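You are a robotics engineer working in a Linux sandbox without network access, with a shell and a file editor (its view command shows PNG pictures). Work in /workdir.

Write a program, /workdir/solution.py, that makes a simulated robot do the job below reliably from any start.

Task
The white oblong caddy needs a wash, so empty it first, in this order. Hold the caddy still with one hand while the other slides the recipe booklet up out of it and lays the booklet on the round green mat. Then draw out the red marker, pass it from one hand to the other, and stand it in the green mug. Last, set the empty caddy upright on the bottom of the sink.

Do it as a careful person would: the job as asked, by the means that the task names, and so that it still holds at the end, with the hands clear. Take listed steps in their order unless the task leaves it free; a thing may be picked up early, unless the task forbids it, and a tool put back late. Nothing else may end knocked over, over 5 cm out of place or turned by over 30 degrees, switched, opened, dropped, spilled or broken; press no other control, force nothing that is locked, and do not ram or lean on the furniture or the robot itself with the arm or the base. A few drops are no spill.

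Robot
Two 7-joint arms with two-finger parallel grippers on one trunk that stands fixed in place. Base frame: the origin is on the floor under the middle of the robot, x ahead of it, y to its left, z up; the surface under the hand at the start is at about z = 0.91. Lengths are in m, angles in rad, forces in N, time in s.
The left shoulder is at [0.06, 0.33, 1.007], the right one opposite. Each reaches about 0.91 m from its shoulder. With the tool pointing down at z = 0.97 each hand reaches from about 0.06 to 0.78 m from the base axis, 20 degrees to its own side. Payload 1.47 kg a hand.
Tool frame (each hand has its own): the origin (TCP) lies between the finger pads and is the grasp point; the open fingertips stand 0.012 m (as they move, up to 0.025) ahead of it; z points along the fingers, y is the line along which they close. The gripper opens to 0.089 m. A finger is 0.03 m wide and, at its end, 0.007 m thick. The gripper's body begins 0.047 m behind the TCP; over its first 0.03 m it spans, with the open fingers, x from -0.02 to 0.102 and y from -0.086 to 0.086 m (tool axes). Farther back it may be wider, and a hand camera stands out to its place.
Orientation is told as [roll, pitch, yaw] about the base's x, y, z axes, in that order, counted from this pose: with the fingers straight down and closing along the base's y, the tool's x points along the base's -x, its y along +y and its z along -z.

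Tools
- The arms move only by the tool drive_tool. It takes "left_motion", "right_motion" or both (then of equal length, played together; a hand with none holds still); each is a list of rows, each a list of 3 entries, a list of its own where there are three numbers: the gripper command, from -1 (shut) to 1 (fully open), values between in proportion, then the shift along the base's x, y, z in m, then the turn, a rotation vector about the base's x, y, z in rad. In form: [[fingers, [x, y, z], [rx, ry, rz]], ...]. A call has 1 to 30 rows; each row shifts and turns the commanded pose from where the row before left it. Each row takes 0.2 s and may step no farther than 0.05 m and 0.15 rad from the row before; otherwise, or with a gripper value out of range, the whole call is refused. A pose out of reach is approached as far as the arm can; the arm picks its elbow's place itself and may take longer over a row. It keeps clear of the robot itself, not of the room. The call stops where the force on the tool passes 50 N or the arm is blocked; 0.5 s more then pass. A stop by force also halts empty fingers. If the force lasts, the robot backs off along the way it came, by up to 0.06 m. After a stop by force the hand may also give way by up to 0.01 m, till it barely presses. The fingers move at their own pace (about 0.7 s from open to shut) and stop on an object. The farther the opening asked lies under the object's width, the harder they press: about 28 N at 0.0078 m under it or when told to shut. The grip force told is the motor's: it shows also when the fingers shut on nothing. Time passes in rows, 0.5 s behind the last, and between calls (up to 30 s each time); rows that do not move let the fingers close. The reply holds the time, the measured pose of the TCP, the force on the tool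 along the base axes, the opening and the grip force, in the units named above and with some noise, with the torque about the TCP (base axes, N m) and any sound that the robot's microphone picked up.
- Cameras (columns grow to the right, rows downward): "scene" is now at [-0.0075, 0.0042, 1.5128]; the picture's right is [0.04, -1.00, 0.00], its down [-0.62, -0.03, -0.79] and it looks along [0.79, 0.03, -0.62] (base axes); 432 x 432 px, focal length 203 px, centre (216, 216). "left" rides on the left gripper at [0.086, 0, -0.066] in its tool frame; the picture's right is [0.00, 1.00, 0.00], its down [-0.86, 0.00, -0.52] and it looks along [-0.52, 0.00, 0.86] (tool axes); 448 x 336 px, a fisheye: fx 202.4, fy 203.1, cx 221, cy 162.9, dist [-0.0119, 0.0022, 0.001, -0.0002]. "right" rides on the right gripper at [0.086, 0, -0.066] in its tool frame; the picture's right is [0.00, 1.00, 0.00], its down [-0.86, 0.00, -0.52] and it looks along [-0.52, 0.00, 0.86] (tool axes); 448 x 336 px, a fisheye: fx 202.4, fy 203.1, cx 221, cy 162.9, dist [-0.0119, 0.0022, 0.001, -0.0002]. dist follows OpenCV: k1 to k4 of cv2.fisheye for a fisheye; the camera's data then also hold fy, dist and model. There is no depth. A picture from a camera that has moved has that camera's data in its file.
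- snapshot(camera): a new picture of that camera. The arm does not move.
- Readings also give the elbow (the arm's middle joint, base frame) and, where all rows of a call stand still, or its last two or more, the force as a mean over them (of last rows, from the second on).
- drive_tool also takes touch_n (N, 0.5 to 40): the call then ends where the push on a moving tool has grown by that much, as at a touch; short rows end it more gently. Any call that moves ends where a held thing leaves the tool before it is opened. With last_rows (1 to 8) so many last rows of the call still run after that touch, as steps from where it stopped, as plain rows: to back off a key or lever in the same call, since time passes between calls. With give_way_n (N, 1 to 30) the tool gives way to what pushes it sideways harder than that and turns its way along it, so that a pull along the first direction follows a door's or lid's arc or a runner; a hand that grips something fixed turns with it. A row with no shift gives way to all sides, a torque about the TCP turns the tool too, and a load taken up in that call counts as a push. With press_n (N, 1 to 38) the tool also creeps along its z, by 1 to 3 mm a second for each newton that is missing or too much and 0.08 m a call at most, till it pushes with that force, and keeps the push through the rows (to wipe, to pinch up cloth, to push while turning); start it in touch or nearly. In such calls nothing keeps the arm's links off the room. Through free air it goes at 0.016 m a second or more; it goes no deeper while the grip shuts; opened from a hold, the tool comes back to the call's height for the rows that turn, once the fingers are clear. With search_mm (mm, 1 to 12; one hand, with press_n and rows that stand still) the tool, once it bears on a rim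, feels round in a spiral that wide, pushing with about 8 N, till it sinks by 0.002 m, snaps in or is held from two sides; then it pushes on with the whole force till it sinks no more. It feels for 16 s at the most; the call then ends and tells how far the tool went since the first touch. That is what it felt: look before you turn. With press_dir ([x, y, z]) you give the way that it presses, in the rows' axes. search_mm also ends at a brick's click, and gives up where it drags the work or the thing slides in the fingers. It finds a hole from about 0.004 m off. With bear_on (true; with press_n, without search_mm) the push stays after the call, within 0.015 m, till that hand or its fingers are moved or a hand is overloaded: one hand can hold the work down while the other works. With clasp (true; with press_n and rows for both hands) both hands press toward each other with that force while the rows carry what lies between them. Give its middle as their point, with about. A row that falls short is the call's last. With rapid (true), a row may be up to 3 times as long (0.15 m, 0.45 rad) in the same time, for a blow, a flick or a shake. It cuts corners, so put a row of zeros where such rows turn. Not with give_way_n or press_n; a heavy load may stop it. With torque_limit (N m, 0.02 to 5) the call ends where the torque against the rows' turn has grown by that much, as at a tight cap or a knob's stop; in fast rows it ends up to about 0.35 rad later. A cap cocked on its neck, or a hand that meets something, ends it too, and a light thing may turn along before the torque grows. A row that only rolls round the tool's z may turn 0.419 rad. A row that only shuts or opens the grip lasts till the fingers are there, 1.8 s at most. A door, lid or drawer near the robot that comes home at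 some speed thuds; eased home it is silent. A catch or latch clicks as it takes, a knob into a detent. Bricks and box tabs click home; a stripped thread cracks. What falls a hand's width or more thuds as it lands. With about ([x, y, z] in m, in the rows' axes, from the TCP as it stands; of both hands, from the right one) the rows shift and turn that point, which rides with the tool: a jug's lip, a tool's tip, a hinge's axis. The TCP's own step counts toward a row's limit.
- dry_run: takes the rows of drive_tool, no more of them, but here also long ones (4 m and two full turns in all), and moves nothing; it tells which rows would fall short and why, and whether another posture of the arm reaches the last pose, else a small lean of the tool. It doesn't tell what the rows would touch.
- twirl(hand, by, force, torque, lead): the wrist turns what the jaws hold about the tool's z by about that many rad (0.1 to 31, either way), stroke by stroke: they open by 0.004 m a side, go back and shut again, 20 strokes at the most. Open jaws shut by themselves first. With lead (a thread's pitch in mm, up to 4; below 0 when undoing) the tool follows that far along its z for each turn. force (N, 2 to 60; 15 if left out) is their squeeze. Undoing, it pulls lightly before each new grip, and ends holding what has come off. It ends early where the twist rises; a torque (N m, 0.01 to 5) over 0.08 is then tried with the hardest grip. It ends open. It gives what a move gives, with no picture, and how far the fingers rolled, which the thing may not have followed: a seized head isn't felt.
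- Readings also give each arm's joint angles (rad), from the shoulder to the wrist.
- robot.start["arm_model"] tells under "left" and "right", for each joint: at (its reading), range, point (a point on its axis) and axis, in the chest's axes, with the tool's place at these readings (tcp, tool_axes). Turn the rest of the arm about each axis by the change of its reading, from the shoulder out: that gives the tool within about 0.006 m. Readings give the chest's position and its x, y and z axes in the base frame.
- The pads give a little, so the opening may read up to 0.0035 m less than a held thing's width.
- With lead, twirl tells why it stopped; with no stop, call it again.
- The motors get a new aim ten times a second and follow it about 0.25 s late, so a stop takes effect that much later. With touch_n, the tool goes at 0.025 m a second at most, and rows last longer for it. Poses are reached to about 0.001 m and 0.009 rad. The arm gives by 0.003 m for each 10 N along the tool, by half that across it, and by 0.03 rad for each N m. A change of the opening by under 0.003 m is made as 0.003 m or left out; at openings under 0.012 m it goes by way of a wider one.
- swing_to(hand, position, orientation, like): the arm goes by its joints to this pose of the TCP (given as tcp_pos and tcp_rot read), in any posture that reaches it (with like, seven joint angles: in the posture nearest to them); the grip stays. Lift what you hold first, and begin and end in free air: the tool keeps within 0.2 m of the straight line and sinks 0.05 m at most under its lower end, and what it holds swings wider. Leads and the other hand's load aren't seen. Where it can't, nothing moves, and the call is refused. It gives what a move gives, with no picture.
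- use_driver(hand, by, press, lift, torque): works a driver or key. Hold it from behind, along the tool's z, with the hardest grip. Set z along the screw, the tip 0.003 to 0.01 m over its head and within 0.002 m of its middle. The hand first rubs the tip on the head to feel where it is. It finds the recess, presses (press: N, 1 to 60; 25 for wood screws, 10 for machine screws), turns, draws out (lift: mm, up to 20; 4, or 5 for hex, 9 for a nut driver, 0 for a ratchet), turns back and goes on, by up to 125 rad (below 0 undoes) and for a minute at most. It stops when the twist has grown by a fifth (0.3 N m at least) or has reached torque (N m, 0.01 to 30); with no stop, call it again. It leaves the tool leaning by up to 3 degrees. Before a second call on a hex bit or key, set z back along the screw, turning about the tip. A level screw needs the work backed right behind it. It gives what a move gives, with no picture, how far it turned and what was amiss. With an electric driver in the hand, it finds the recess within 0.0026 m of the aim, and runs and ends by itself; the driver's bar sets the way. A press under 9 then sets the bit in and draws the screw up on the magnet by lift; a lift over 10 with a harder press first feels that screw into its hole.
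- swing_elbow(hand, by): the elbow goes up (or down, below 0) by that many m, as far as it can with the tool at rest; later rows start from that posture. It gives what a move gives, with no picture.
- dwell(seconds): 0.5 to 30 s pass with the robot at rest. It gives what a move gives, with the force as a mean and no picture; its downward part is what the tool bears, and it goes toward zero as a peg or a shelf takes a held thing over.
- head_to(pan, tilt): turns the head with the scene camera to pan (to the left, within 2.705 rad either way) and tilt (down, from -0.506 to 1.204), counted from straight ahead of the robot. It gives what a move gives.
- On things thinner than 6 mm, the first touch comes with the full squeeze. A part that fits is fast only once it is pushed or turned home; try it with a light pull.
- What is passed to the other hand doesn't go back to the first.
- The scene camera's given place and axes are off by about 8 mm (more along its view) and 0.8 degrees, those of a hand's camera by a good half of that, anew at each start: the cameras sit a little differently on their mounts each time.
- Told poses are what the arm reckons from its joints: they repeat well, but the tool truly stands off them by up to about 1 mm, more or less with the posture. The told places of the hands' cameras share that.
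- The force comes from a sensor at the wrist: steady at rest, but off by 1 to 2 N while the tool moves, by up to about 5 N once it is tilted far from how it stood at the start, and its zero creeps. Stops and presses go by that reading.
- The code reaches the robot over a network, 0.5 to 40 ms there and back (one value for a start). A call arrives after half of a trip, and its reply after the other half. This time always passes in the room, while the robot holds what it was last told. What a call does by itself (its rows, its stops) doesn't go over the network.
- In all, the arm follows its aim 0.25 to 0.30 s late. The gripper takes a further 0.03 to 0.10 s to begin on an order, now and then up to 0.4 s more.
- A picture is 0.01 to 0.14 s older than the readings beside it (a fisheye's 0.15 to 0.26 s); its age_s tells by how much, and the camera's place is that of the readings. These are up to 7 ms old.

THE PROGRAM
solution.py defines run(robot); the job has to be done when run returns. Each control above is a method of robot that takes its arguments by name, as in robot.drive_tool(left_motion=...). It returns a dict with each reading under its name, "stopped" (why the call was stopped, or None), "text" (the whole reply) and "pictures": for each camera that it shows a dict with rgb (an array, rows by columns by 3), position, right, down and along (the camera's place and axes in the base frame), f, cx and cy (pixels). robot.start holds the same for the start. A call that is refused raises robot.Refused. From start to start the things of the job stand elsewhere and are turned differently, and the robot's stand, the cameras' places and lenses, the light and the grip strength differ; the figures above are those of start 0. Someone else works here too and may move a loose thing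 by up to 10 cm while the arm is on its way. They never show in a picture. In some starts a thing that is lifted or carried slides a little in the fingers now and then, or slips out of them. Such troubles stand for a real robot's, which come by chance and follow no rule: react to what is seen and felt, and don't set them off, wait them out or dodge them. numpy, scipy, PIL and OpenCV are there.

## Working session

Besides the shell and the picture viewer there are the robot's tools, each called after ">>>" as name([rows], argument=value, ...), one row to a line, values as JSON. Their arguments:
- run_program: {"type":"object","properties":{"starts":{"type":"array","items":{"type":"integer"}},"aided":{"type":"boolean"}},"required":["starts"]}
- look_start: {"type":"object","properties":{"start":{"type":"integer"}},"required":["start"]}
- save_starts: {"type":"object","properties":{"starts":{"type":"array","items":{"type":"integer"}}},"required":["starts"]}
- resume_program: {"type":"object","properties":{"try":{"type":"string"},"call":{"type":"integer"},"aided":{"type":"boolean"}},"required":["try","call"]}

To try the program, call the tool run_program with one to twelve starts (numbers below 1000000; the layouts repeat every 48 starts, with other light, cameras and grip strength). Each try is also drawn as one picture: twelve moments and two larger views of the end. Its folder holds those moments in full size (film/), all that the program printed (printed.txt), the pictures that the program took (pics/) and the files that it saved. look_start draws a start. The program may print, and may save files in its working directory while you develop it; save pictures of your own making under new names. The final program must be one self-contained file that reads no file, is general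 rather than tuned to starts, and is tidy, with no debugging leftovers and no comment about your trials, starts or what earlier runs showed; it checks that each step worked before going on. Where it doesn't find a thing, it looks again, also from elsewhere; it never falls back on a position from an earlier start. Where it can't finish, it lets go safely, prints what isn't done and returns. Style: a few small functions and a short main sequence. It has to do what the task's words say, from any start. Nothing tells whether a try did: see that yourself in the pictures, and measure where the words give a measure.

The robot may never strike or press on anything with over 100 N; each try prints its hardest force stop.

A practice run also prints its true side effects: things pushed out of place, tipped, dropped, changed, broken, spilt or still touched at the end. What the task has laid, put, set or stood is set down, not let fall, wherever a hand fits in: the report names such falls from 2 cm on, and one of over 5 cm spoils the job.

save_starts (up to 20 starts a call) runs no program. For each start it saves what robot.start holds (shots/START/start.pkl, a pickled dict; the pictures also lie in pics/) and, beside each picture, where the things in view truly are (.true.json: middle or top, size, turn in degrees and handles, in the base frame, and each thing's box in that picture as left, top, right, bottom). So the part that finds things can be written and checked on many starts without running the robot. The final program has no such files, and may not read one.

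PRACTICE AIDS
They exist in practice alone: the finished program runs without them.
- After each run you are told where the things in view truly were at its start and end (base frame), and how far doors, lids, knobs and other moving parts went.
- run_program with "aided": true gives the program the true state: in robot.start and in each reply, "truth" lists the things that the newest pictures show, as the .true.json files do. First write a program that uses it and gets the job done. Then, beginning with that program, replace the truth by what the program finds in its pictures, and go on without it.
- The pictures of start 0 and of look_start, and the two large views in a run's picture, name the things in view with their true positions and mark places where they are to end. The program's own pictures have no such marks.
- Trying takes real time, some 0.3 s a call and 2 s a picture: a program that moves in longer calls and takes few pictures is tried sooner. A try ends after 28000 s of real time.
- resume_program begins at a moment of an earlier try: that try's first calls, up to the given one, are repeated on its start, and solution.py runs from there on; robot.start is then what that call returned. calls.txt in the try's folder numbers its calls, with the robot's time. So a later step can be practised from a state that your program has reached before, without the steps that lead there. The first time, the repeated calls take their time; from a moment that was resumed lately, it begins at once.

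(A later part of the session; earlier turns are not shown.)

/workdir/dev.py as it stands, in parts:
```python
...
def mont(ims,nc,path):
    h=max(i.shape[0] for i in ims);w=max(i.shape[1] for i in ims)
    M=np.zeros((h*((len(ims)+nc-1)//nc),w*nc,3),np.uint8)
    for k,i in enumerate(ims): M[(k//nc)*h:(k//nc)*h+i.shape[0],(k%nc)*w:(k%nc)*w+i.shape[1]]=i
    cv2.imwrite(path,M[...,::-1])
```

```bash
cd /workdir; cat f0.txt f1.txt | awk '/=== start/{printf "\n%s:",$3} /# plan/{printf " %s%s",substr($3,1,1),$5} /LIMIT/{printf " LIMIT"} /out of reach|slid|Not done|Error/{printf " [%s]",$0} /took/{printf " (%s,%s)",$2,$4} /marker taken/{printf " <%s%s>",$6,$7}' | sort -n
```

```text
0: [   # out of reach hold_caddy] r15.8 [   # slide right 11.059982350149095] r0.9 [   # slid to [ 0.44 -0.05] -137] l5.1 r1.0 r7.5 r0.8 l3.0 l12.7 r13.2 <(0.052,-45)> l0.5 r7.4 r0.6 l1.2 l1.7 l0.4 (23.0,141)
n=2: l3.8 r1.3 r7.6 r0.4 l2.8 l12.1 r12.3 <(0.044,-58)> l0.4 r6.2 r0.6 l1.4 l1.6 l0.5 (20.2,130)
2: l8.3 r1.2 r8.3 r0.7 l4.6 l18.4 LIMIT r16.5 <(0.048,-58)> l0.5 r11.3 r0.8 l1.5 l1.8 l0.5 (20.3,131)
3: l7.9 r2.4 r8.4 r0.5 l2.4 l11.9 r12.5 <(0.044,-58)> l0.4 r6.1 r0.5 l1.3 l1.6 l0.5 (23.7,123)
4: l5.1 r1.3 r9.1 r0.5 l4.8 l13.2 r13.4 <(0.052,-45)> l0.4 r7.3 r0.6 l1.4 l1.8 l0.4 (20.7,127)
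5: l4.7 r2.0 r8.9 r0.6 l3.0 l12.5 r13.3 <(0.052,-45)> l0.5 r7.1 r0.6 l1.3 l1.6 l0.4 (18.9,120)
6: l3.7 r1.5 r7.9 r0.5 l3.4 l14.4 r14.4 <(0.044,-58)> l0.4 r6.9 r0.7 l2.2 l1.4 l0.5 (17.6,129)
7: [   # out of reach hold_caddy] l17.4 [   # slide left 12.300831119388727] l0.7 [   # slid to [ 0.52 -0.1 ] 125] l3.4 r1.2 r9.4 r0.6 l2.7 l16.1 r16.2 <(0.044,-58)> l0.4 r11.4 r0.7 l1.7 l1.6 l0.5 (21.1,151)
8: l7.3 r3.9 r9.0 r0.5 [   # out of reach draw_marker] l11.9 [   # slide left 10.295599359156604] l0.5 [   # slid to [ 0.44 -0.05] -91] l2.5 l13.4 r14.0 <(0.052,-45)> l0.5 r8.0 r0.7 l1.4 l1.8 l0.5 (29.4,148)
9: [   # out of reach hold_caddy] l13.4 [   # slide left 9.980515981502974] l0.8 [   # slid to [ 0.48 -0.05] -41] l4.7 r5.3 r10.1 r0.5 l3.0 l14.3 r14.7 <(0.052,-45)> l0.4 r8.8 r0.7 l1.3 l1.6 l0.4 (25.0,143)
10: LIMIT LIMIT LIMIT LIMIT LIMIT [   # out of reach hold_caddy] r13.3 [   # slide right 10.507903837889708] r0.7 [   # slid to [ 0.44 -0.05] 142] [   # out of reach hold_caddy] r12.1 [   # slide right 9.297805794087205] r0.7 [   # slid to [ 0.44 -0.05] 142] [   # out of reach hold_caddy] r12.1 [   # slide right 9.295156765179945] r0.6 [   # slid to [ 0.44 -0.05] 142] [Not done: the caddy stays out of reach] (34.4,50)
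11: l4.2 r1.5 r7.9 r0.5 l2.7 l13.4 r13.8 <(0.052,-45)> l0.5 r8.3 r0.7 l1.5 l1.8 l0.5 (22.1,127)
12: l4.5 r2.2 [Not done: the right arm finds no free way] (5.4,32)
13: l3.9 r1.3 r8.6 r0.5 l3.0 l12.0 r12.8 <(0.044,-58)> l0.3 r6.2 r0.6 l1.3 l1.9 l0.5 (20.2,125)
14: l3.9 r1.9 r7.8 r0.4 l2.8 l12.0 r12.4 <(0.044,-58)> l0.3 r6.1 r0.6 l1.4 l1.8 l0.5 (19.4,123)
15: l3.8 r2.1 r9.0 r0.5 l2.8 l12.2 r12.4 <(0.044,-58)> l0.4 r6.3 r0.7 l1.5 l1.6 l0.4 (21.0,125)
16: [   # out of reach hold_caddy] [Not done: neither hand reaches the caddy] (0.1,3)
17: [   # out of reach hold_caddy] l15.2 [   # slide left 10.950374936405488] l0.6 [   # slid to [ 0.48 -0.05] 88] l2.9 r1.2 r7.7 r0.5 l2.4 l21.2 r21.5 <(0.048,-58)> l0.4 r17.4 r0.9 l1.4 l1.7 l0.5 (29.2,169)
18: l3.7 r1.1 r7.8 r0.5 l2.9 l12.1 r12.4 <(0.044,-58)> l0.4 r6.3 r0.6 l1.4 l1.6 l0.4 (24.2,131)
19: l3.6 r1.6 r7.5 r0.5 l2.3 l12.8 r12.9 <(0.044,-58)> l0.4 r6.9 r0.7 l1.3 l1.7 l0.4 (24.3,130)
20: l5.7 r1.4 r8.4 r0.6 l2.7 l17.6 r17.6 <(0.048,-58)> l0.4 r12.8 r0.7 l1.5 l1.8 l0.5 (24.1,138)
21: l12.8 r1.3 r9.2 r0.5 l5.4 l12.8 r13.2 <(0.052,-45)> l0.4 r7.3 r0.5 l1.5 l1.7 l0.4 (34.0,126)
22: l5.9 r2.1 r7.9 r0.5 l2.9 l12.6 r13.2 <(0.052,-45)> l0.5 r7.3 r0.6 l1.5 l1.9 l0.5 (33.7,126)
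23: l5.8 r2.9 r9.7 r0.5 [   # out of reach draw_marker] l11.7 [   # slide left 10.255856373698258] l0.4 [   # slid to [ 0.44 -0.05] -38] l2.5 l12.8 r13.5 <(0.052,-45)> l0.4 r7.7 r0.7 l1.2 l1.6 l0.5 (35.3,144)
24: l4.2 r1.6 r7.8 r0.5 l2.7 l12.0 r12.6 <(0.044,-58)> l0.3 r6.2 r0.7 l1.3 l1.6 l0.4 (22.5,123)
25: l4.9 r1.3 r7.8 r0.5 l5.0 l14.3 r14.1 <(0.044,-58)> l0.4 r8.6 r0.7 l1.5 l1.7 l0.4 (28.0,131)
26: l3.8 r4.2 r7.8 r0.5 l2.7 l11.9 r12.6 <(0.044,-58)> l0.4 r6.3 r0.6 l1.6 l1.6 l0.4 (25.0,126)
27: l4.0 r3.8 r7.8 r0.4 l2.7 l12.6 r13.1 <(0.052,-45)> l0.5 r7.2 r0.6 l1.2 l1.6 l0.4 (22.6,128)
28: l9.1 r1.8 r7.8 r0.4 l3.0 l12.5 r12.3 <(0.044,-58)> l0.4 r6.3 r0.6 l1.4 l1.7 l0.5 (25.9,123)
29: l8.5 r1.5 r7.6 r0.5 l3.1 l14.5 r14.7 <(0.044,-58)> l0.4 r7.0 r0.7 l2.3 l1.6 l0.4 (27.6,121)
30: l6.2 r6.6 r9.0 r0.5 l7.7 l13.8 r14.5 <(0.052,-45)> l0.4 r9.1 r0.7 l1.4 l1.6 l0.5 (21.3,127)
31: l9.6 r12.3 r9.4 r0.6 [   # out of reach draw_marker] l11.6 [   # slide left 9.918315705288697] l0.5 [   # slid to [ 0.48 -0.05] -53] l2.5 l16.0 r16.1 <(0.048,-58)> l0.3 r10.9 r0.8 l1.3 l1.6 l0.5 (45.8,144)
32: l3.4 r1.5 r8.1 r0.4 l2.6 l14.4 r14.5 <(0.044,-58)> l0.4 r9.0 r0.8 l1.6 l1.7 l0.4 (33.6,134)
33: l3.3 r1.7 r7.9 r0.5 l2.4 l12.5 r12.6 <(0.044,-58)> l0.3 r6.4 r0.7 l1.2 l1.9 l0.6 (32.8,126)
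34: l5.5 r4.8 r8.2 r0.4 l3.1 l12.8 r13.4 <(0.052,-45)> l0.5 r7.7 r0.6 l1.3 l1.6 l0.5 (34.4,125)
35: l4.4 r1.8 r7.4 r0.6 l2.6 l14.3 r14.5 <(0.044,-58)> l0.4 r8.9 r0.7 l1.3 l1.8 l0.5 (42.6,133)
36: l5.2 r4.3 r7.6 r0.5 l2.9 l12.9 r13.5 <(0.052,-45)> l0.4 r7.8 r0.6 l1.4 l1.7 l0.5 (48.6,128)
37: l3.6 [Not done: the right arm finds no free way] (9.6,11)
38: [   # out of reach hold_caddy] r14.6 [   # slide right 9.35011023085383] r0.6 [   # slid to [ 0.44 -0.05] 161] [   # out of reach hold_caddy] r12.4 [   # slide right 9.474409871230684] r0.9 [   # slid to [ 0.44 -0.05] 161] [   # out of reach hold_caddy] r12.5 [   # slide right 9.354603184535002] r0.7 [   # slid to [ 0.44 -0.05] 161] [Not done: the caddy stays out of reach] (55.9,48)
39: l4.6 r1.8 r9.6 r0.5 [   # out of reach draw_marker] l12.5 [   # slide left 10.923277246594854] l0.6 [   # slid to [ 0.44 -0.05] -128] l2.2 l12.4 r12.5 <(0.044,-58)> l0.3 r6.4 r0.7
40: l8.0 r5.8 r9.4 r0.5 l6.4 LIMIT [Not done: the left arm finds no free way] (20.5,73)
42: l3.1 r3.2 r7.7 r0.4 l2.5
```

```bash
cd /workdir; python3 - <<'E'
import pickle,numpy as np
A=pickle.load(open('all.pkl','rb'))
for n in range(48):
    T=A[n];c=T['white recipe caddy']
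    s=pickle.load(open(f'shots/{n}/start.pkl','rb'))
    g=lambda k,f:np.round(T[k][f][:2],2) if k in T else None
    print(n,'cad',np.round(c['centre'][:2],2),round(c['yaw']),'mat',g('green trivet_goal','top'),'mug',g('mug_goal','top'),'sink',g('sink bowl inside_goal','top'),'L',np.round(s['left_tcp_pos'],2),'R',np.round(s['right_tcp_pos'],2))
E
grep -A12 "=== start 10" f0.txt | cut -c1-200
```

```text
0 cad [ 0.77 -0.16] -107 mat [ 0.56 -0.35] mug [ 0.76 -0.37] sink [0.6  0.32] L [0.32 0.04 1.16] R [ 0.34 -0.19  1.21]
1 cad [0.46 0.01] 119 mat [ 0.49 -0.25] mug [ 0.72 -0.07] sink [0.7  0.42] L [0.35 0.17 1.21] R [ 0.37 -0.13  1.19]
2 cad [ 0.42 -0.11] -106 mat [ 0.42 -0.3 ] mug [ 0.84 -0.02] sink [0.65 0.38] L [0.38 0.09 1.2 ] R [ 0.42 -0.26  1.2 ]
3 cad [0.35 0.01] 174 mat [ 0.39 -0.3 ] mug [ 0.53 -0.15] sink [0.6  0.38] L [0.3  0.11 1.28] R [ 0.3  -0.12  1.27]
4 cad [ 0.38 -0.07] -41 mat [ 0.6 -0.3] mug None sink [0.6  0.38] L [0.38 0.1  1.21] R [ 0.33 -0.21  1.25]
5 cad [ 0.4  -0.03] -58 mat [ 0.4  -0.25] mug None sink [0.6  0.42] L [0.3  0.1  1.27] R [ 0.37 -0.13  1.25]
6 cad [ 0.58 -0.09] 126 mat [ 0.61 -0.3 ] mug [ 0.79 -0.01] sink [0.65 0.38] L [0.36 0.16 1.2 ] R [ 0.35 -0.17  1.27]
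7 cad [ 0.72 -0.06] 125 mat [ 0.73 -0.35] mug [ 0.91 -0.27] sink [0.7  0.32] L [0.31 0.09 1.29] R [ 0.34 -0.19  1.19]
8 cad [ 0.54 -0.12] -61 mat [ 0.47 -0.35] mug [ 0.74 -0.29] sink [0.5  0.32] L [0.32 0.03 1.16] R [ 0.34 -0.2   1.28]
9 cad [0.56 0.04] -41 mat [ 0.4 -0.3] mug [0.77 0.04] sink [0.65 0.38] L [0.36 0.16 1.19] R [ 0.3  -0.11  1.28]
10 cad [ 0.48 -0.16] 112 mat [ 0.53 -0.35] mug [ 0.72 -0.38] sink [0.6  0.32] L [0.46 0.07 1.16] R [ 0.31 -0.24  1.26]
11 cad [0.56 0.01] -118 mat [ 0.64 -0.25] mug None sink [0.7  0.42] L [0.34 0.19 1.24] R [ 0.36 -0.16  1.19]
12 cad [ 0.73 -0.15] 8 mat [ 0.55 -0.3 ] mug [ 0.83 -0.29] sink [0.6  0.38] L [0.37 0.12 1.22] R [ 0.28 -0.16  1.29]
13 cad [ 0.41 -0.04] -164 mat [ 0.53 -0.35] mug [ 0.72 -0.01] sink [0.65 0.32] L [0.36 0.16 1.23] R [ 0.36 -0.15  1.23]
14 cad [0.42 0.08] 10 mat [ 0.5  -0.28] mug [0.62 0.06] sink [0.65 0.42] L [0.31 0.23 1.24] R [ 0.37 -0.13  1.19]
15 cad [ 0.53 -0.02] 159 mat [ 0.59 -0.35] mug None sink [0.6  0.32] L [0.36 0.16 1.23] R [ 0.29 -0.14  1.28]
16 cad [ 0.76 -0.05] 87 mat [ 0.52 -0.35] mug [ 0.73 -0.23] sink [0.5  0.32] L [0.3  0.12 1.27] R [ 0.34 -0.2   1.19]
17 cad [ 0.67 -0.11] 118 mat [ 0.75 -0.3 ] mug [ 0.92 -0.32] sink [0.7  0.38] L [0.3  0.12 1.28] R [ 0.35 -0.18  1.19]
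18 cad [ 0.45 -0.06] 122 mat [ 0.61 -0.35] mug [ 0.69 -0.14] sink [0.65 0.32] L [0.37 0.12 1.2 ] R [ 0.34 -0.2   1.28]
19 cad [0.46 0.  ] -122 mat [ 0.63 -0.3 ] mug [ 0.86 -0.19] sink [0.65 0.38] L [0.35 0.17 1.25] R [ 0.28 -0.16  1.29]
20 cad [ 0.5  -0.05] -109 mat [ 0.53 -0.25] mug [ 0.85 -0.05] sink [0.6  0.42] L [0.3  0.1  1.27] R [ 0.35 -0.17  1.2 ]
21 cad [ 0.4  -0.12] -7 mat [ 0.36 -0.3 ] mug [ 0.64 -0.15] sink [0.6  0.38] L [0.39 0.06 1.21] R [ 0.42 -0.27  1.21]
22 cad [ 0.44 -0.12] -144 mat [ 0.56 -0.3 ] mug [0.64 0.04] sink [0.65 0.38] L [0.37 0.13 1.2 ] R [ 0.28 -0.16  1.29]
23 cad [ 0.55 -0.09] -68 mat [ 0.52 -0.35] mug [ 0.77 -0.07] sink [0.6  0.32] L [0.31 0.09 1.29] R [ 0.32 -0.22  1.25]
24 cad [0.38 0.01] -9 mat [ 0.4  -0.35] mug [ 0.61 -0.03] sink [0.6  0.32] L [0.36 0.16 1.25] R [ 0.36 -0.16  1.26]
25 cad [ 0.54 -0.04] 61 mat [ 0.67 -0.3 ] mug [ 0.89 -0.2 ] sink [0.65 0.38] L [0.3  0.12 1.29] R [ 0.34 -0.2   1.23]
26 cad [0.59 0.03] -179 mat [ 0.42 -0.35] mug [ 0.51 -0.17] sink [0.65 0.32] L [0.35 0.17 1.27] R [ 0.3  -0.11  1.28]
27 cad [0.53 0.02] -1 mat [ 0.44 -0.3 ] mug [ 0.74 -0.21] sink [0.65 0.38] L [0.35 0.18 1.22] R [ 0.3  -0.12  1.26]
28 cad [ 0.43 -0.  ] 30 mat [ 0.6 -0.3] mug [ 0.72 -0.08] sink [0.6  0.38] L [0.3  0.11 1.29] R [ 0.37 -0.14  1.24]
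29 cad [ 0.62 -0.07] -170 mat [ 0.61 -0.35] mug [ 0.82 -0.05] sink [0.6  0.32] L [0.38 0.09 1.21] R [ 0.36 -0.15  1.26]
30 cad [0.58 0.05] -1 mat [ 0.65 -0.25] mug [ 0.79 -0.03] sink [0.65 0.42] L [0.34 0.2  1.21] R [ 0.31 -0.09  1.27]
31 cad [ 0.6  -0.07] -53 mat [ 0.66 -0.3 ] mug [ 0.82 -0.04] sink [0.65 0.38] L [0.36 0.14 1.19] R [ 0.29 -0.13  1.28]
32 cad [ 0.5  -0.04] -175 mat [ 0.5  -0.21] mug [0.83 0.02] sink [0.65 0.42] L [0.35 0.18 1.18] R [ 0.36 -0.16  1.25]
33 cad [0.43 0.06] -86 mat [ 0.61 -0.25] mug [ 0.77 -0.01] sink [0.7  0.42] L [0.35 0.18 1.21] R [ 0.37 -0.14  1.24]
34 cad [0.51 0.1 ] 1 mat [ 0.5  -0.21] mug [0.7  0.04] sink [0.65 0.42] L [0.32 0.23 1.19] R [ 0.31 -0.08  1.28]
35 cad [ 0.43 -0.02] -143 mat [ 0.53 -0.3 ] mug [ 0.81 -0.02] sink [0.55 0.38] L [0.3  0.12 1.26] R [ 0.37 -0.12  1.18]
36 cad [0.51 0.04] 36 mat [ 0.62 -0.25] mug [ 0.82 -0.27] sink [0.65 0.42] L [0.3  0.12 1.29] R [ 0.3  -0.11  1.26]
37 cad [0.45 0.09] -136 mat [ 0.42 -0.25] mug [0.7  0.01] sink [0.6  0.42] L [0.26 0.19 1.24] R [ 0.39 -0.07  1.2 ]
38 cad [ 0.37 -0.06] 161 mat [ 0.5  -0.35] mug [ 0.64 -0.19] sink [0.6  0.32] L [0.31 0.07 1.25] R [ 0.35 -0.17  1.27]
39 cad [ 0.6  -0.14] -98 mat [ 0.54 -0.35] mug [ 0.77 -0.01] sink [0.6  0.32] L [0.37 0.12 1.2 ] R [ 0.35 -0.18  1.19]
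40 cad [ 0.68 -0.  ] -88 mat [ 0.63 -0.3 ] mug None sink [0.6  0.38] L [0.3  0.12 1.28] R [ 0.38 -0.11  1.23]
41 cad [0.55 0.03] 27 mat [ 0.67 -0.3 ] mug [ 0.84 -0.2 ] sink [0.65 0.38] L [0.36 0.15 1.21] R [ 0.36 -0.15  1.26]
42 cad [0.4  0.02] -94 mat [ 0.48 -0.3 ] mug [ 0.7  -0.06] sink [0.6  0.38] L [0.37 0.13 1.19] R [ 0.3  -0.11  1.26]
43 cad [ 0.43 -0.1 ] -137 mat [ 0.5  -0.31] mug [ 0.74 -0.2 ] sink [0.65 0.32] L [0.38 0.09 1.22] R [ 0.34 -0.19  1.23]
44 cad [0.55 0.08] -84 mat [ 0.46 -0.25] mug None sink [0.65 0.42] L [0.35 0.18 1.23] R [ 0.38 -0.09  1.23]
45 cad [ 0.57 -0.08] 128 mat [ 0.53 -0.3 ] mug [ 0.83 -0.27] sink [0.65 0.38] L [0.37 0.14 1.25] R [ 0.35 -0.18  1.21]
46 cad [0.48 0.04] 10 mat [ 0.51 -0.3 ] mug [0.67 0.05] sink [0.7  0.38] L [0.29 0.15 1.28] R [ 0.37 -0.13  1.25]
47 cad [ 0.43 -0.18] 83 mat [ 0.57 -0.3 ] mug [0.67 0.04] sink [0.65 0.38] L [0.31 0.07 1.24] R [ 0.43 -0.24  1.18]
=== start 10
!!LIMIT left [ 0.41677002 -0.65647568 -0.01627269  1.80682846 -0.02703664  1.75703046
 -3.05970591] [2.22108192e-07]
!!LIMIT left [ 0.4199688  -0.67914135 -0.02630406  1.80826181 -0.03156448  1.76806369
 -3.08025608] [6.92220771e-08]
!!LIMIT left [ 0.42335275 -0.70109541 -0.03633006  1.80847897 -0.03630035  1.7795659
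 -3.10068792] [6.94472201e-08]
!!LIMIT left [ 0.42466824 -0.70900204 -0.04002824  1.80825226 -0.03810359  1.78391915
 -3.10817463] [6.48298019e-09]
!!LIMIT left [ 0.42600825 -0.71680949 -0.04372232  1.8078604  -0.03993147  1.78833318
 -3.11564592] [6.49371239e-09]
   2.5 l n=10  p=[0.3, 0.25, 1.27] w=0.089 F=[0.0, 0.0, 0.0] q=[0.43, -0.72, -0.04, 1.81, -0.04, 1.79, -3.12]  
   4.2 r n=6  p=[0.3, -0.25, 1.27] w=0.089 F=[0.0, 0.0, 0.0] q=[1.38, -0.85, -0.33, 1.77, -0.47, 1.95, -2.59]  
```

>>> look_start(start=16)

```text
time: 0.0
left_tcp_pos: [0.2996, 0.115, 1.2662]
left_tcp_rot: [0.0, 0.002, 0.003]
left_wrist_force: [0.0, 0.0, 0.0]
left_moment: [0.0, 0.0, 0.0]
left_width: 0.0887
left_grip_force: 0.2
left_joint angles: [0.744, -0.295, -0.009, 1.445, -0.002, 1.991, -2.403]
left_elbow: [0.035, 0.354, 1.3031]
right_tcp_pos: [0.3398, -0.1951, 1.1943]
right_tcp_rot: [-0.002, 0.0, -0.002]
right_wrist_force: [0.0, 0.0, 0.0]
right_moment: [0.0, 0.0, 0.0]
right_width: 0.0887
right_grip_force: 0.1
right_joint angles: [1.189, -0.545, -0.452, 1.808, -0.237, 1.827, -2.405]
right_elbow: [0.04, -0.4418, 1.2819]
chest position: [-0.0001, 0.0002, 1.0068]
chest axes: [[1.0, 0.0, 0.0], [0.0, 1.0, 0.0], [0.0, 0.0, 1.0]]
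head pan, tilt: [0.086, 0.848]
pictures: runs/008_start16/pics/000_scene.png, runs/008_start16/pics/000_right.png, runs/008_start16/pics/000_left.png
```

```bash
cd /workdir; python3 - <<'E'
import pickle,numpy as np
A=pickle.load(open('all.pkl','rb'))
for k,v in A[16].items(): print(k,v)
s=pickle.load(open('shots/10/start.pkl','rb'));print(s['arm_model']['left']['range'])
for n in range(48):
    s=pickle.load(open(f'shots/{n}/start.pkl','rb'));print(n,s['left_tcp_rot'],s['right_tcp_rot'],s['left_joint angles'][6],s['right_joint angles'][6],s['head pan, tilt'],end=' | ' if n%2==0 else '\n')
E
```

```text
white recipe caddy {'name': 'white recipe caddy', 'centre': [0.756, -0.047, 0.957], 'size': [0.165, 0.058, 0.094], 'yaw': 87.0, 'tilt': 0, 'foot_top_z': [0.91, 1.004], 'box': [148, 229, 198, 265]}
recipe booklet {'name': 'recipe booklet', 'centre': [0.732, -0.058, 1.017], 'size': [0.105, 0.006, 0.205], 'yaw': 87.0, 'tilt': 11, 'foot_top_z': [0.916, 1.118], 'box': [138, 251, 184, 288]}
green trivet_goal {'name': 'green trivet', 'top': [0.518, -0.35, 0.916], 'size': [0.13, 0.13], 'yaw': 90.0}
mug_goal {'name': 'mug', 'top': [0.732, -0.228, 0.917], 'size': [0.051, 0.051], 'yaw': -134.0}
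sink bowl inside_goal {'name': 'sink bowl inside', 'top': [0.502, 0.325, 0.74], 'size': [0.436, 0.346], 'yaw': -90.0}
silicone trivet {'name': 'silicone trivet', 'centre': [0.518, -0.35, 0.913], 'size': [0.179, 0.179, 0.006], 'yaw': 90.0, 'tilt': 0, 'foot_top_z': [0.91, 0.916], 'box': [54, 153, 98, 202]}
tap spout {'name': 'tap spout', 'centre': [0.659, 0.325, 1.182], 'handles': [[0.547, 0.325, 1.146]], 'moves': 'turns', 'axis': [0.0, 0.0, 1.0], 'pivot': [0.737, 0.325, 1.002], 'now': 0.0, 'shut_open': [0.0, 60.0], 'box': [279, 247, 312, 299]}
[[-3.05433, 3.05433], [-2.02458, 2.05949], [-3.05433, 3.05433], [-0.05236, 3.15905], [-3.05433, 3.05433], [-1.65806, 3.10669], [-3.05433, 3.05433]]
0 [0.0, 0.0, 0.0] [-0.002, 0.0, 0.0] -2.311 -2.414 [0.044, 0.663] | 1 [0.0, 0.002, 0.0] [0.0, 0.0, 0.0] -2.515 -2.457 [0.049, 0.709]
2 [0.0, 0.002, 0.002] [0.0, 0.0, 0.0] -2.501 -2.433 [0.045, 0.616] | 3 [0.0, 0.0, 0.003] [0.0, 0.002, 0.0] -2.409 -2.396 [0.105, 1.033]
4 [0.0, 0.0, 0.002] [0.003, 0.0, 0.004] -2.492 -2.433 [0.11, 1.0] | 5 [0.0, -0.002, 0.0] [0.0, 0.002, 0.0] -2.351 -2.512 [0.152, 0.857]
6 [0.002, -0.002, 0.0] [0.002, 0.0, 0.0] -2.489 -2.464 [0.105, 0.693] | 7 [-0.002, 0.0, 0.003] [0.002, 0.0, 0.0] -2.375 -2.409 [0.065, 0.691]
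8 [0.004, 0.003, -0.001] [0.0, 0.0, 0.0] -2.307 -2.417 [0.058, 0.843] | 9 [0.0, 0.002, 0.002] [0.0, 0.0, 0.0] -2.515 -2.416 [0.066, 0.883]
10 [0.0, 0.0, 0.002] [0.0, -0.002, 0.0] -2.546 -2.37 [0.038, 0.853] | 11 [0.0, 0.0, 0.0] [0.0, 0.0, 0.0] -2.433 -2.426 [0.056, 0.66]
12 [0.0, -0.002, 0.0] [0.002, 0.002, 0.002] -2.498 -2.398 [0.113, 0.794] | 13 [0.002, 0.0, 0.0] [0.002, 0.0, 0.0] -2.519 -2.423 [0.038, 0.789]
14 [0.0, 0.0, 0.0] [0.0, 0.0, -0.002] -2.515 -2.456 [0.063, 0.81] | 15 [0.0, 0.0, 0.0] [0.0, 0.0, 0.0] -2.52 -2.403 [0.063, 0.679]
16 [0.0, 0.002, 0.003] [-0.002, 0.0, -0.002] -2.403 -2.405 [0.086, 0.848] | 17 [0.0, 0.0, 0.0] [0.002, 0.0, 0.002] -2.414 -2.424 [0.11, 0.812]
18 [0.0, 0.0, 0.0] [0.003, 0.0, 0.002] -2.463 -2.424 [0.023, 0.794] | 19 [0.0, 0.0, 0.0] [0.001, 0.0, 0.002] -2.461 -2.393 [0.075, 0.623]
20 [0.0, 0.0, 0.002] [0.0, 0.0, 0.002] -2.403 -2.431 [0.178, 0.71] | 21 [0.0, -0.002, 0.004] [0.0, 0.0, 0.0] -2.456 -2.456 [0.094, 0.962]
22 [0.0, 0.0, 0.002] [0.002, 0.0, -0.002] -2.501 -2.391 [0.108, 0.86] | 23 [0.003, 0.0, 0.004] [0.0, 0.0, 0.0] -2.377 -2.365 [0.059, 0.757]
24 [-0.001, -0.002, 0.0] [0.0, 0.0, 0.0] -2.508 -2.445 [-0.002, 0.778] | 25 [0.0, 0.0, 0.0] [0.0, 0.0, 0.0] -2.407 -2.416 [0.15, 0.735]
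26 [-0.002, 0.0, 0.0] [0.0, 0.0, 0.0] -2.512 -2.405 [-0.028, 0.873] | 27 [0.0, 0.0, 0.0] [0.0, 0.0, 0.0] -2.517 -2.409 [0.063, 0.84]
28 [0.0, 0.0, 0.0] [0.0, 0.0, 0.0] -2.416 -2.505 [0.117, 0.853] | 29 [0.0, 0.0, 0.0] [0.002, -0.002, 0.0] -2.498 -2.454 [0.049, 0.724]
30 [0.0, 0.0, 0.002] [0.002, 0.0, 0.002] -2.585 -2.389 [-0.009, 0.883] | 31 [0.0, 0.0, 0.002] [0.002, 0.0, -0.003] -2.492 -2.412 [0.147, 0.794]
32 [0.0, 0.0, 0.0] [0.0, 0.0, 0.0] -2.386 -2.485 [0.038, 0.745] | 33 [0.0, 0.0, 0.0] [0.0, 0.0, 0.0] -2.489 -2.492 [0.04, 0.761]
34 [0.0, 0.0, 0.0] [0.0, 0.0, 0.0] -2.615 -2.354 [0.103, 0.764] | 35 [0.002, 0.0, 0.0] [-0.002, 0.002, 0.0] -2.395 -2.473 [0.169, 0.96]
36 [0.002, -0.002, 0.002] [0.0, -0.002, 0.001] -2.417 -2.409 [0.126, 0.96] | 37 [0.0, 0.0, 0.001] [0.0, 0.0, 0.0] -2.396 -2.473 [0.154, 0.672]
38 [0.0, 0.0, -0.002] [-0.002, -0.002, 0.0] -2.388 -2.555 [0.033, 0.976] | 39 [-0.002, 0.0, 0.001] [0.0, 0.0, 0.0] -2.475 -2.412 [0.075, 0.698]
40 [0.002, 0.0, 0.003] [0.0, 0.0, 0.002] -2.412 -2.525 [0.126, 0.721] | 41 [0.0, 0.0, 0.0] [0.0, 0.0, 0.002] -2.505 -2.498 [0.145, 0.803]
42 [0.0, -0.002, 0.0] [0.0, 0.0, 0.0] -2.457 -2.403 [0.108, 0.777] | 43 [0.0, 0.0, 0.0] [0.0, 0.0, 0.002] -2.501 -2.424 [0.082, 0.696]
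44 [0.0, 0.0, 0.0] [0.0, -0.002, 0.0] -2.527 -2.517 [-0.049, 0.773] | 45 [0.0, 0.0, 0.0] [0.0, 0.0, -0.002] -2.522 -2.403 [0.073, 0.902]
46 [0.0, 0.0, 0.0] [0.0, 0.0, 0.0] -2.419 -2.508 [0.087, 0.899] | 47 [0.0, 0.002, 0.0] [0.0, 0.0, 0.0] -2.36 -2.423 [0.134, 0.862]
```

```bash
cd /workdir; python3 - <<'E'
from dev import *
ims=[cv2.imread(f'runs/008_start16/pics/000_{c}.png')[...,::-1] for c in ('scene','left','right')]
ims=[cv2.resize(i,None,fx=1.5,fy=1.5,interpolation=cv2.INTER_CUBIC) for i in ims]
mont(ims,3,'v/a.png')
E
```

```text
(no output)
```

View /workdir/v/a.png

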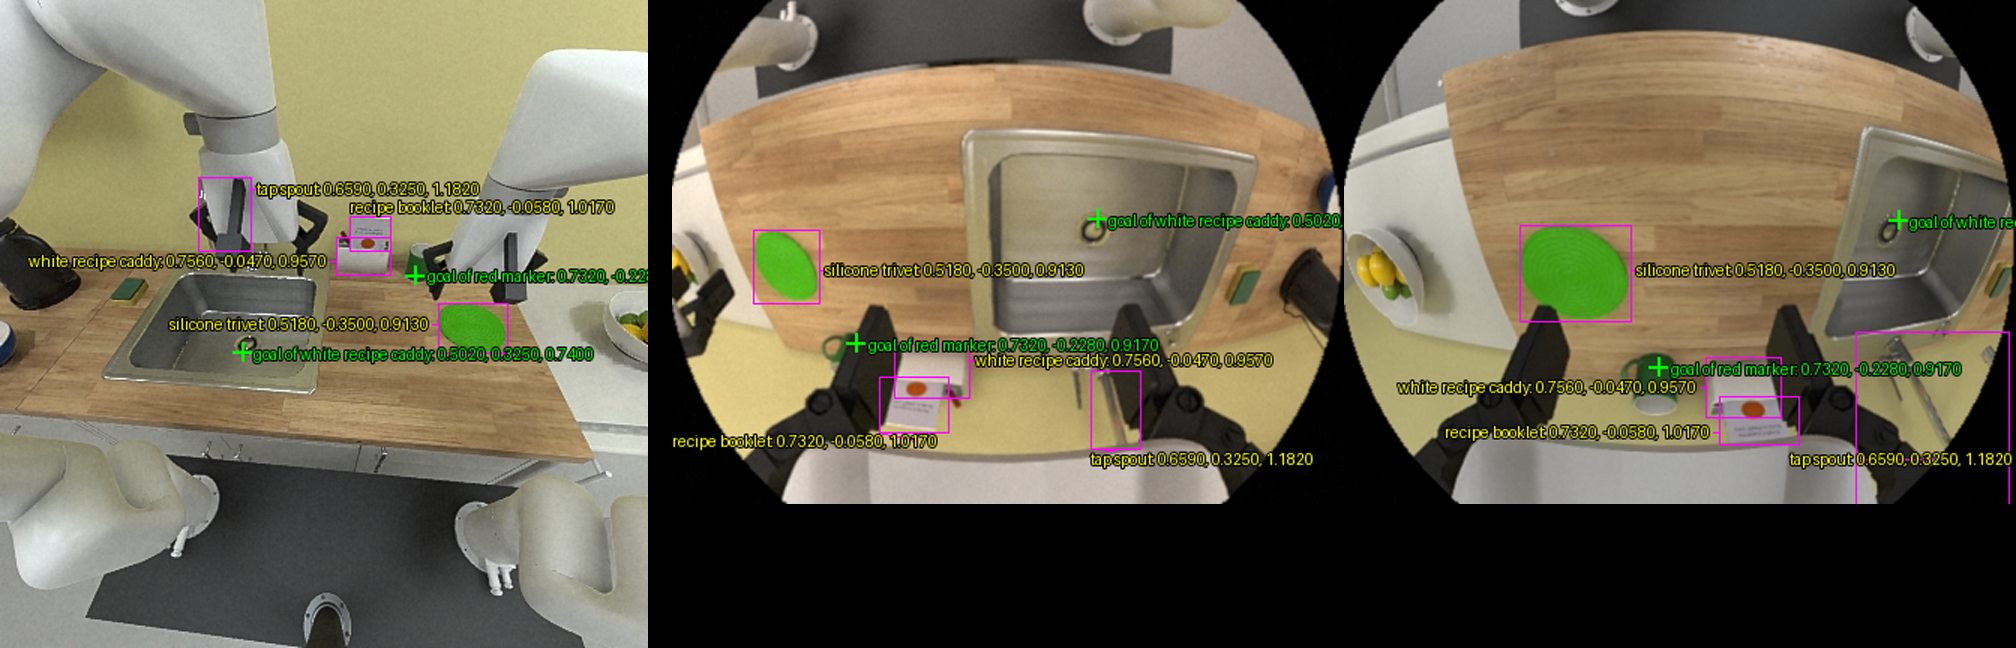

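```bash
cd /workdir; sed -n '/=== start 2$/,/=== start 4$/p' f0.txt | grep -v look | grep -B6 -A4 LIMIT | cut -c1-170; echo; sed -n '/=== start 40$/,/=== start 42$/p' f0.txt | grep -v look | tail -14 | cut -c1-170; echo;  sed -n '/=== start 37$/,/=== start 39$/p' f1.txt | grep -v look | tail -9 | cut -c1-170
```

```text
  63.9 l n=3 {'touch_n': 6} p=[0.3849, -0.1622, 1.0395] w=0.045 F=[0.0, 0.0, 0.0] q=[-0.75, -0.15, 1.7, 2.01, 0.18, 0.58, 2.55]  
  64.6 l n=1  p=[0.3849, -0.1622, 1.0395] w=0.01 F=[0.0, 0.0, 0.0] q=[-0.75, -0.15, 1.7, 2.01, 0.18, 0.58, 2.55]  
   # marker gripped True 35
  67.5 l n=12  p=[0.366, -0.2285, 1.1497] w=0.01 F=[0.0, 0.0, 0.0] q=[-1.05, -0.35, 1.93, 1.52, 0.35, 0.97, 2.55]  
   # prices [17.9  5.1 15.6  6.9 20.4 10.7  inf  inf  inf  inf]
   # plan left 21 18.4
!!LIMIT left [-0.07608145 -0.12604867  1.10416542  1.65134413 -0.10354513  1.15043165
  2.73096002] [0.004265]
  71.0 l n=15  p=[0.3942, 0.01, 1.1717] w=0.01 F=[0.0, 0.0, 0.0] q=[0.32, -0.64, 0.28, 2.39, 0.95, 0.63, 2.15]  
   # plan right 55 16.5
  74.7 r n=16  p=[0.4322, -0.0557, 1.1623] w=0.04 F=[0.0, 0.0, 0.0] q=[1.4, 0.13, -1.32, 1.7, 1.05, 1.87, 1.17]  

  65.1 r n=23  p=[0.36, -0.25, 1.27] w=0.089 F=[0.0, 0.0, 0.0] q=[0.08, -0.56, 0.13, 1.72, 0.02, 1.72, -0.58]  
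   # plan left 35 6.4
  67.8 l n=11  p=[0.6358, -0.0528, 1.0826] w=0.045 F=[0.0, 0.0, 0.0] q=[0.39, 0.36, 0.24, 1.46, -0.12, 0.8, 2.65]  
  68.7 l n=2  p=[0.6358, -0.0528, 1.0826] w=0.045 F=[0.0, 0.0, 0.0] q=[0.39, 0.36, 0.24, 1.46, -0.12, 0.8, 2.65]  
  69.8 l n=3 {'touch_n': 6} p=[0.6568, -0.067, 1.0395] w=0.045 F=[0.0, 0.0, 0.0] q=[0.41, 0.47, 0.23, 1.43, -0.15, 0.73, 2.67]  
  70.5 l n=1  p=[0.6568, -0.067, 1.0395] w=0.01 F=[0.0, 0.0, 0.0] q=[0.41, 0.47, 0.23, 1.43, -0.15, 0.73, 2.67]  
   # marker gripped True 35
!!LIMIT left [ 0.64824673  0.83641227  0.08727105  0.48969674 -0.11789508  1.28849966
  2.68904121] [0.01688085]
  73.4 l n=12  p=[0.6592, -0.1358, 1.1498] w=0.01 F=[0.0, 0.0, 0.0] q=[0.65, 0.84, 0.09, 0.49, -0.12, 1.29, 2.69]  
   # prices [inf inf inf inf inf inf inf inf inf inf]
Not done: the left arm finds no free way
took 20.5 sim 73
=== start 42

   # plan left 23 3.6
   7.9 l n=17  p=[0.3736, 0.0143, 1.0318] w=0.089 F=[0.0, 0.0, 0.0] q=[0.78, 0.06, 0.42, 1.95, -0.81, 1.58, -0.98]  
   8.8 l n=2  p=[0.3736, 0.0144, 1.0318] w=0.089 F=[0.0, 0.0, 0.0] q=[0.78, 0.06, 0.42, 1.95, -0.81, 1.58, -0.98]  
  10.1 l n=4 {'touch_n': 6} p=[0.4094, 0.0489, 0.99] w=0.089 F=[0.0, 0.0, 0.0] q=[0.72, 0.05, 0.36, 2.09, -0.86, 1.41, -0.97]  
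  10.8 l n=1  p=[0.4094, 0.0489, 0.99] w=0.01 F=[0.0, 0.0, 0.0] q=[0.72, 0.05, 0.36, 2.09, -0.86, 1.41, -0.97]  
   # caddy gripped False
Not done: the right arm finds no free way
took 9.6 sim 11
=== start 39
```

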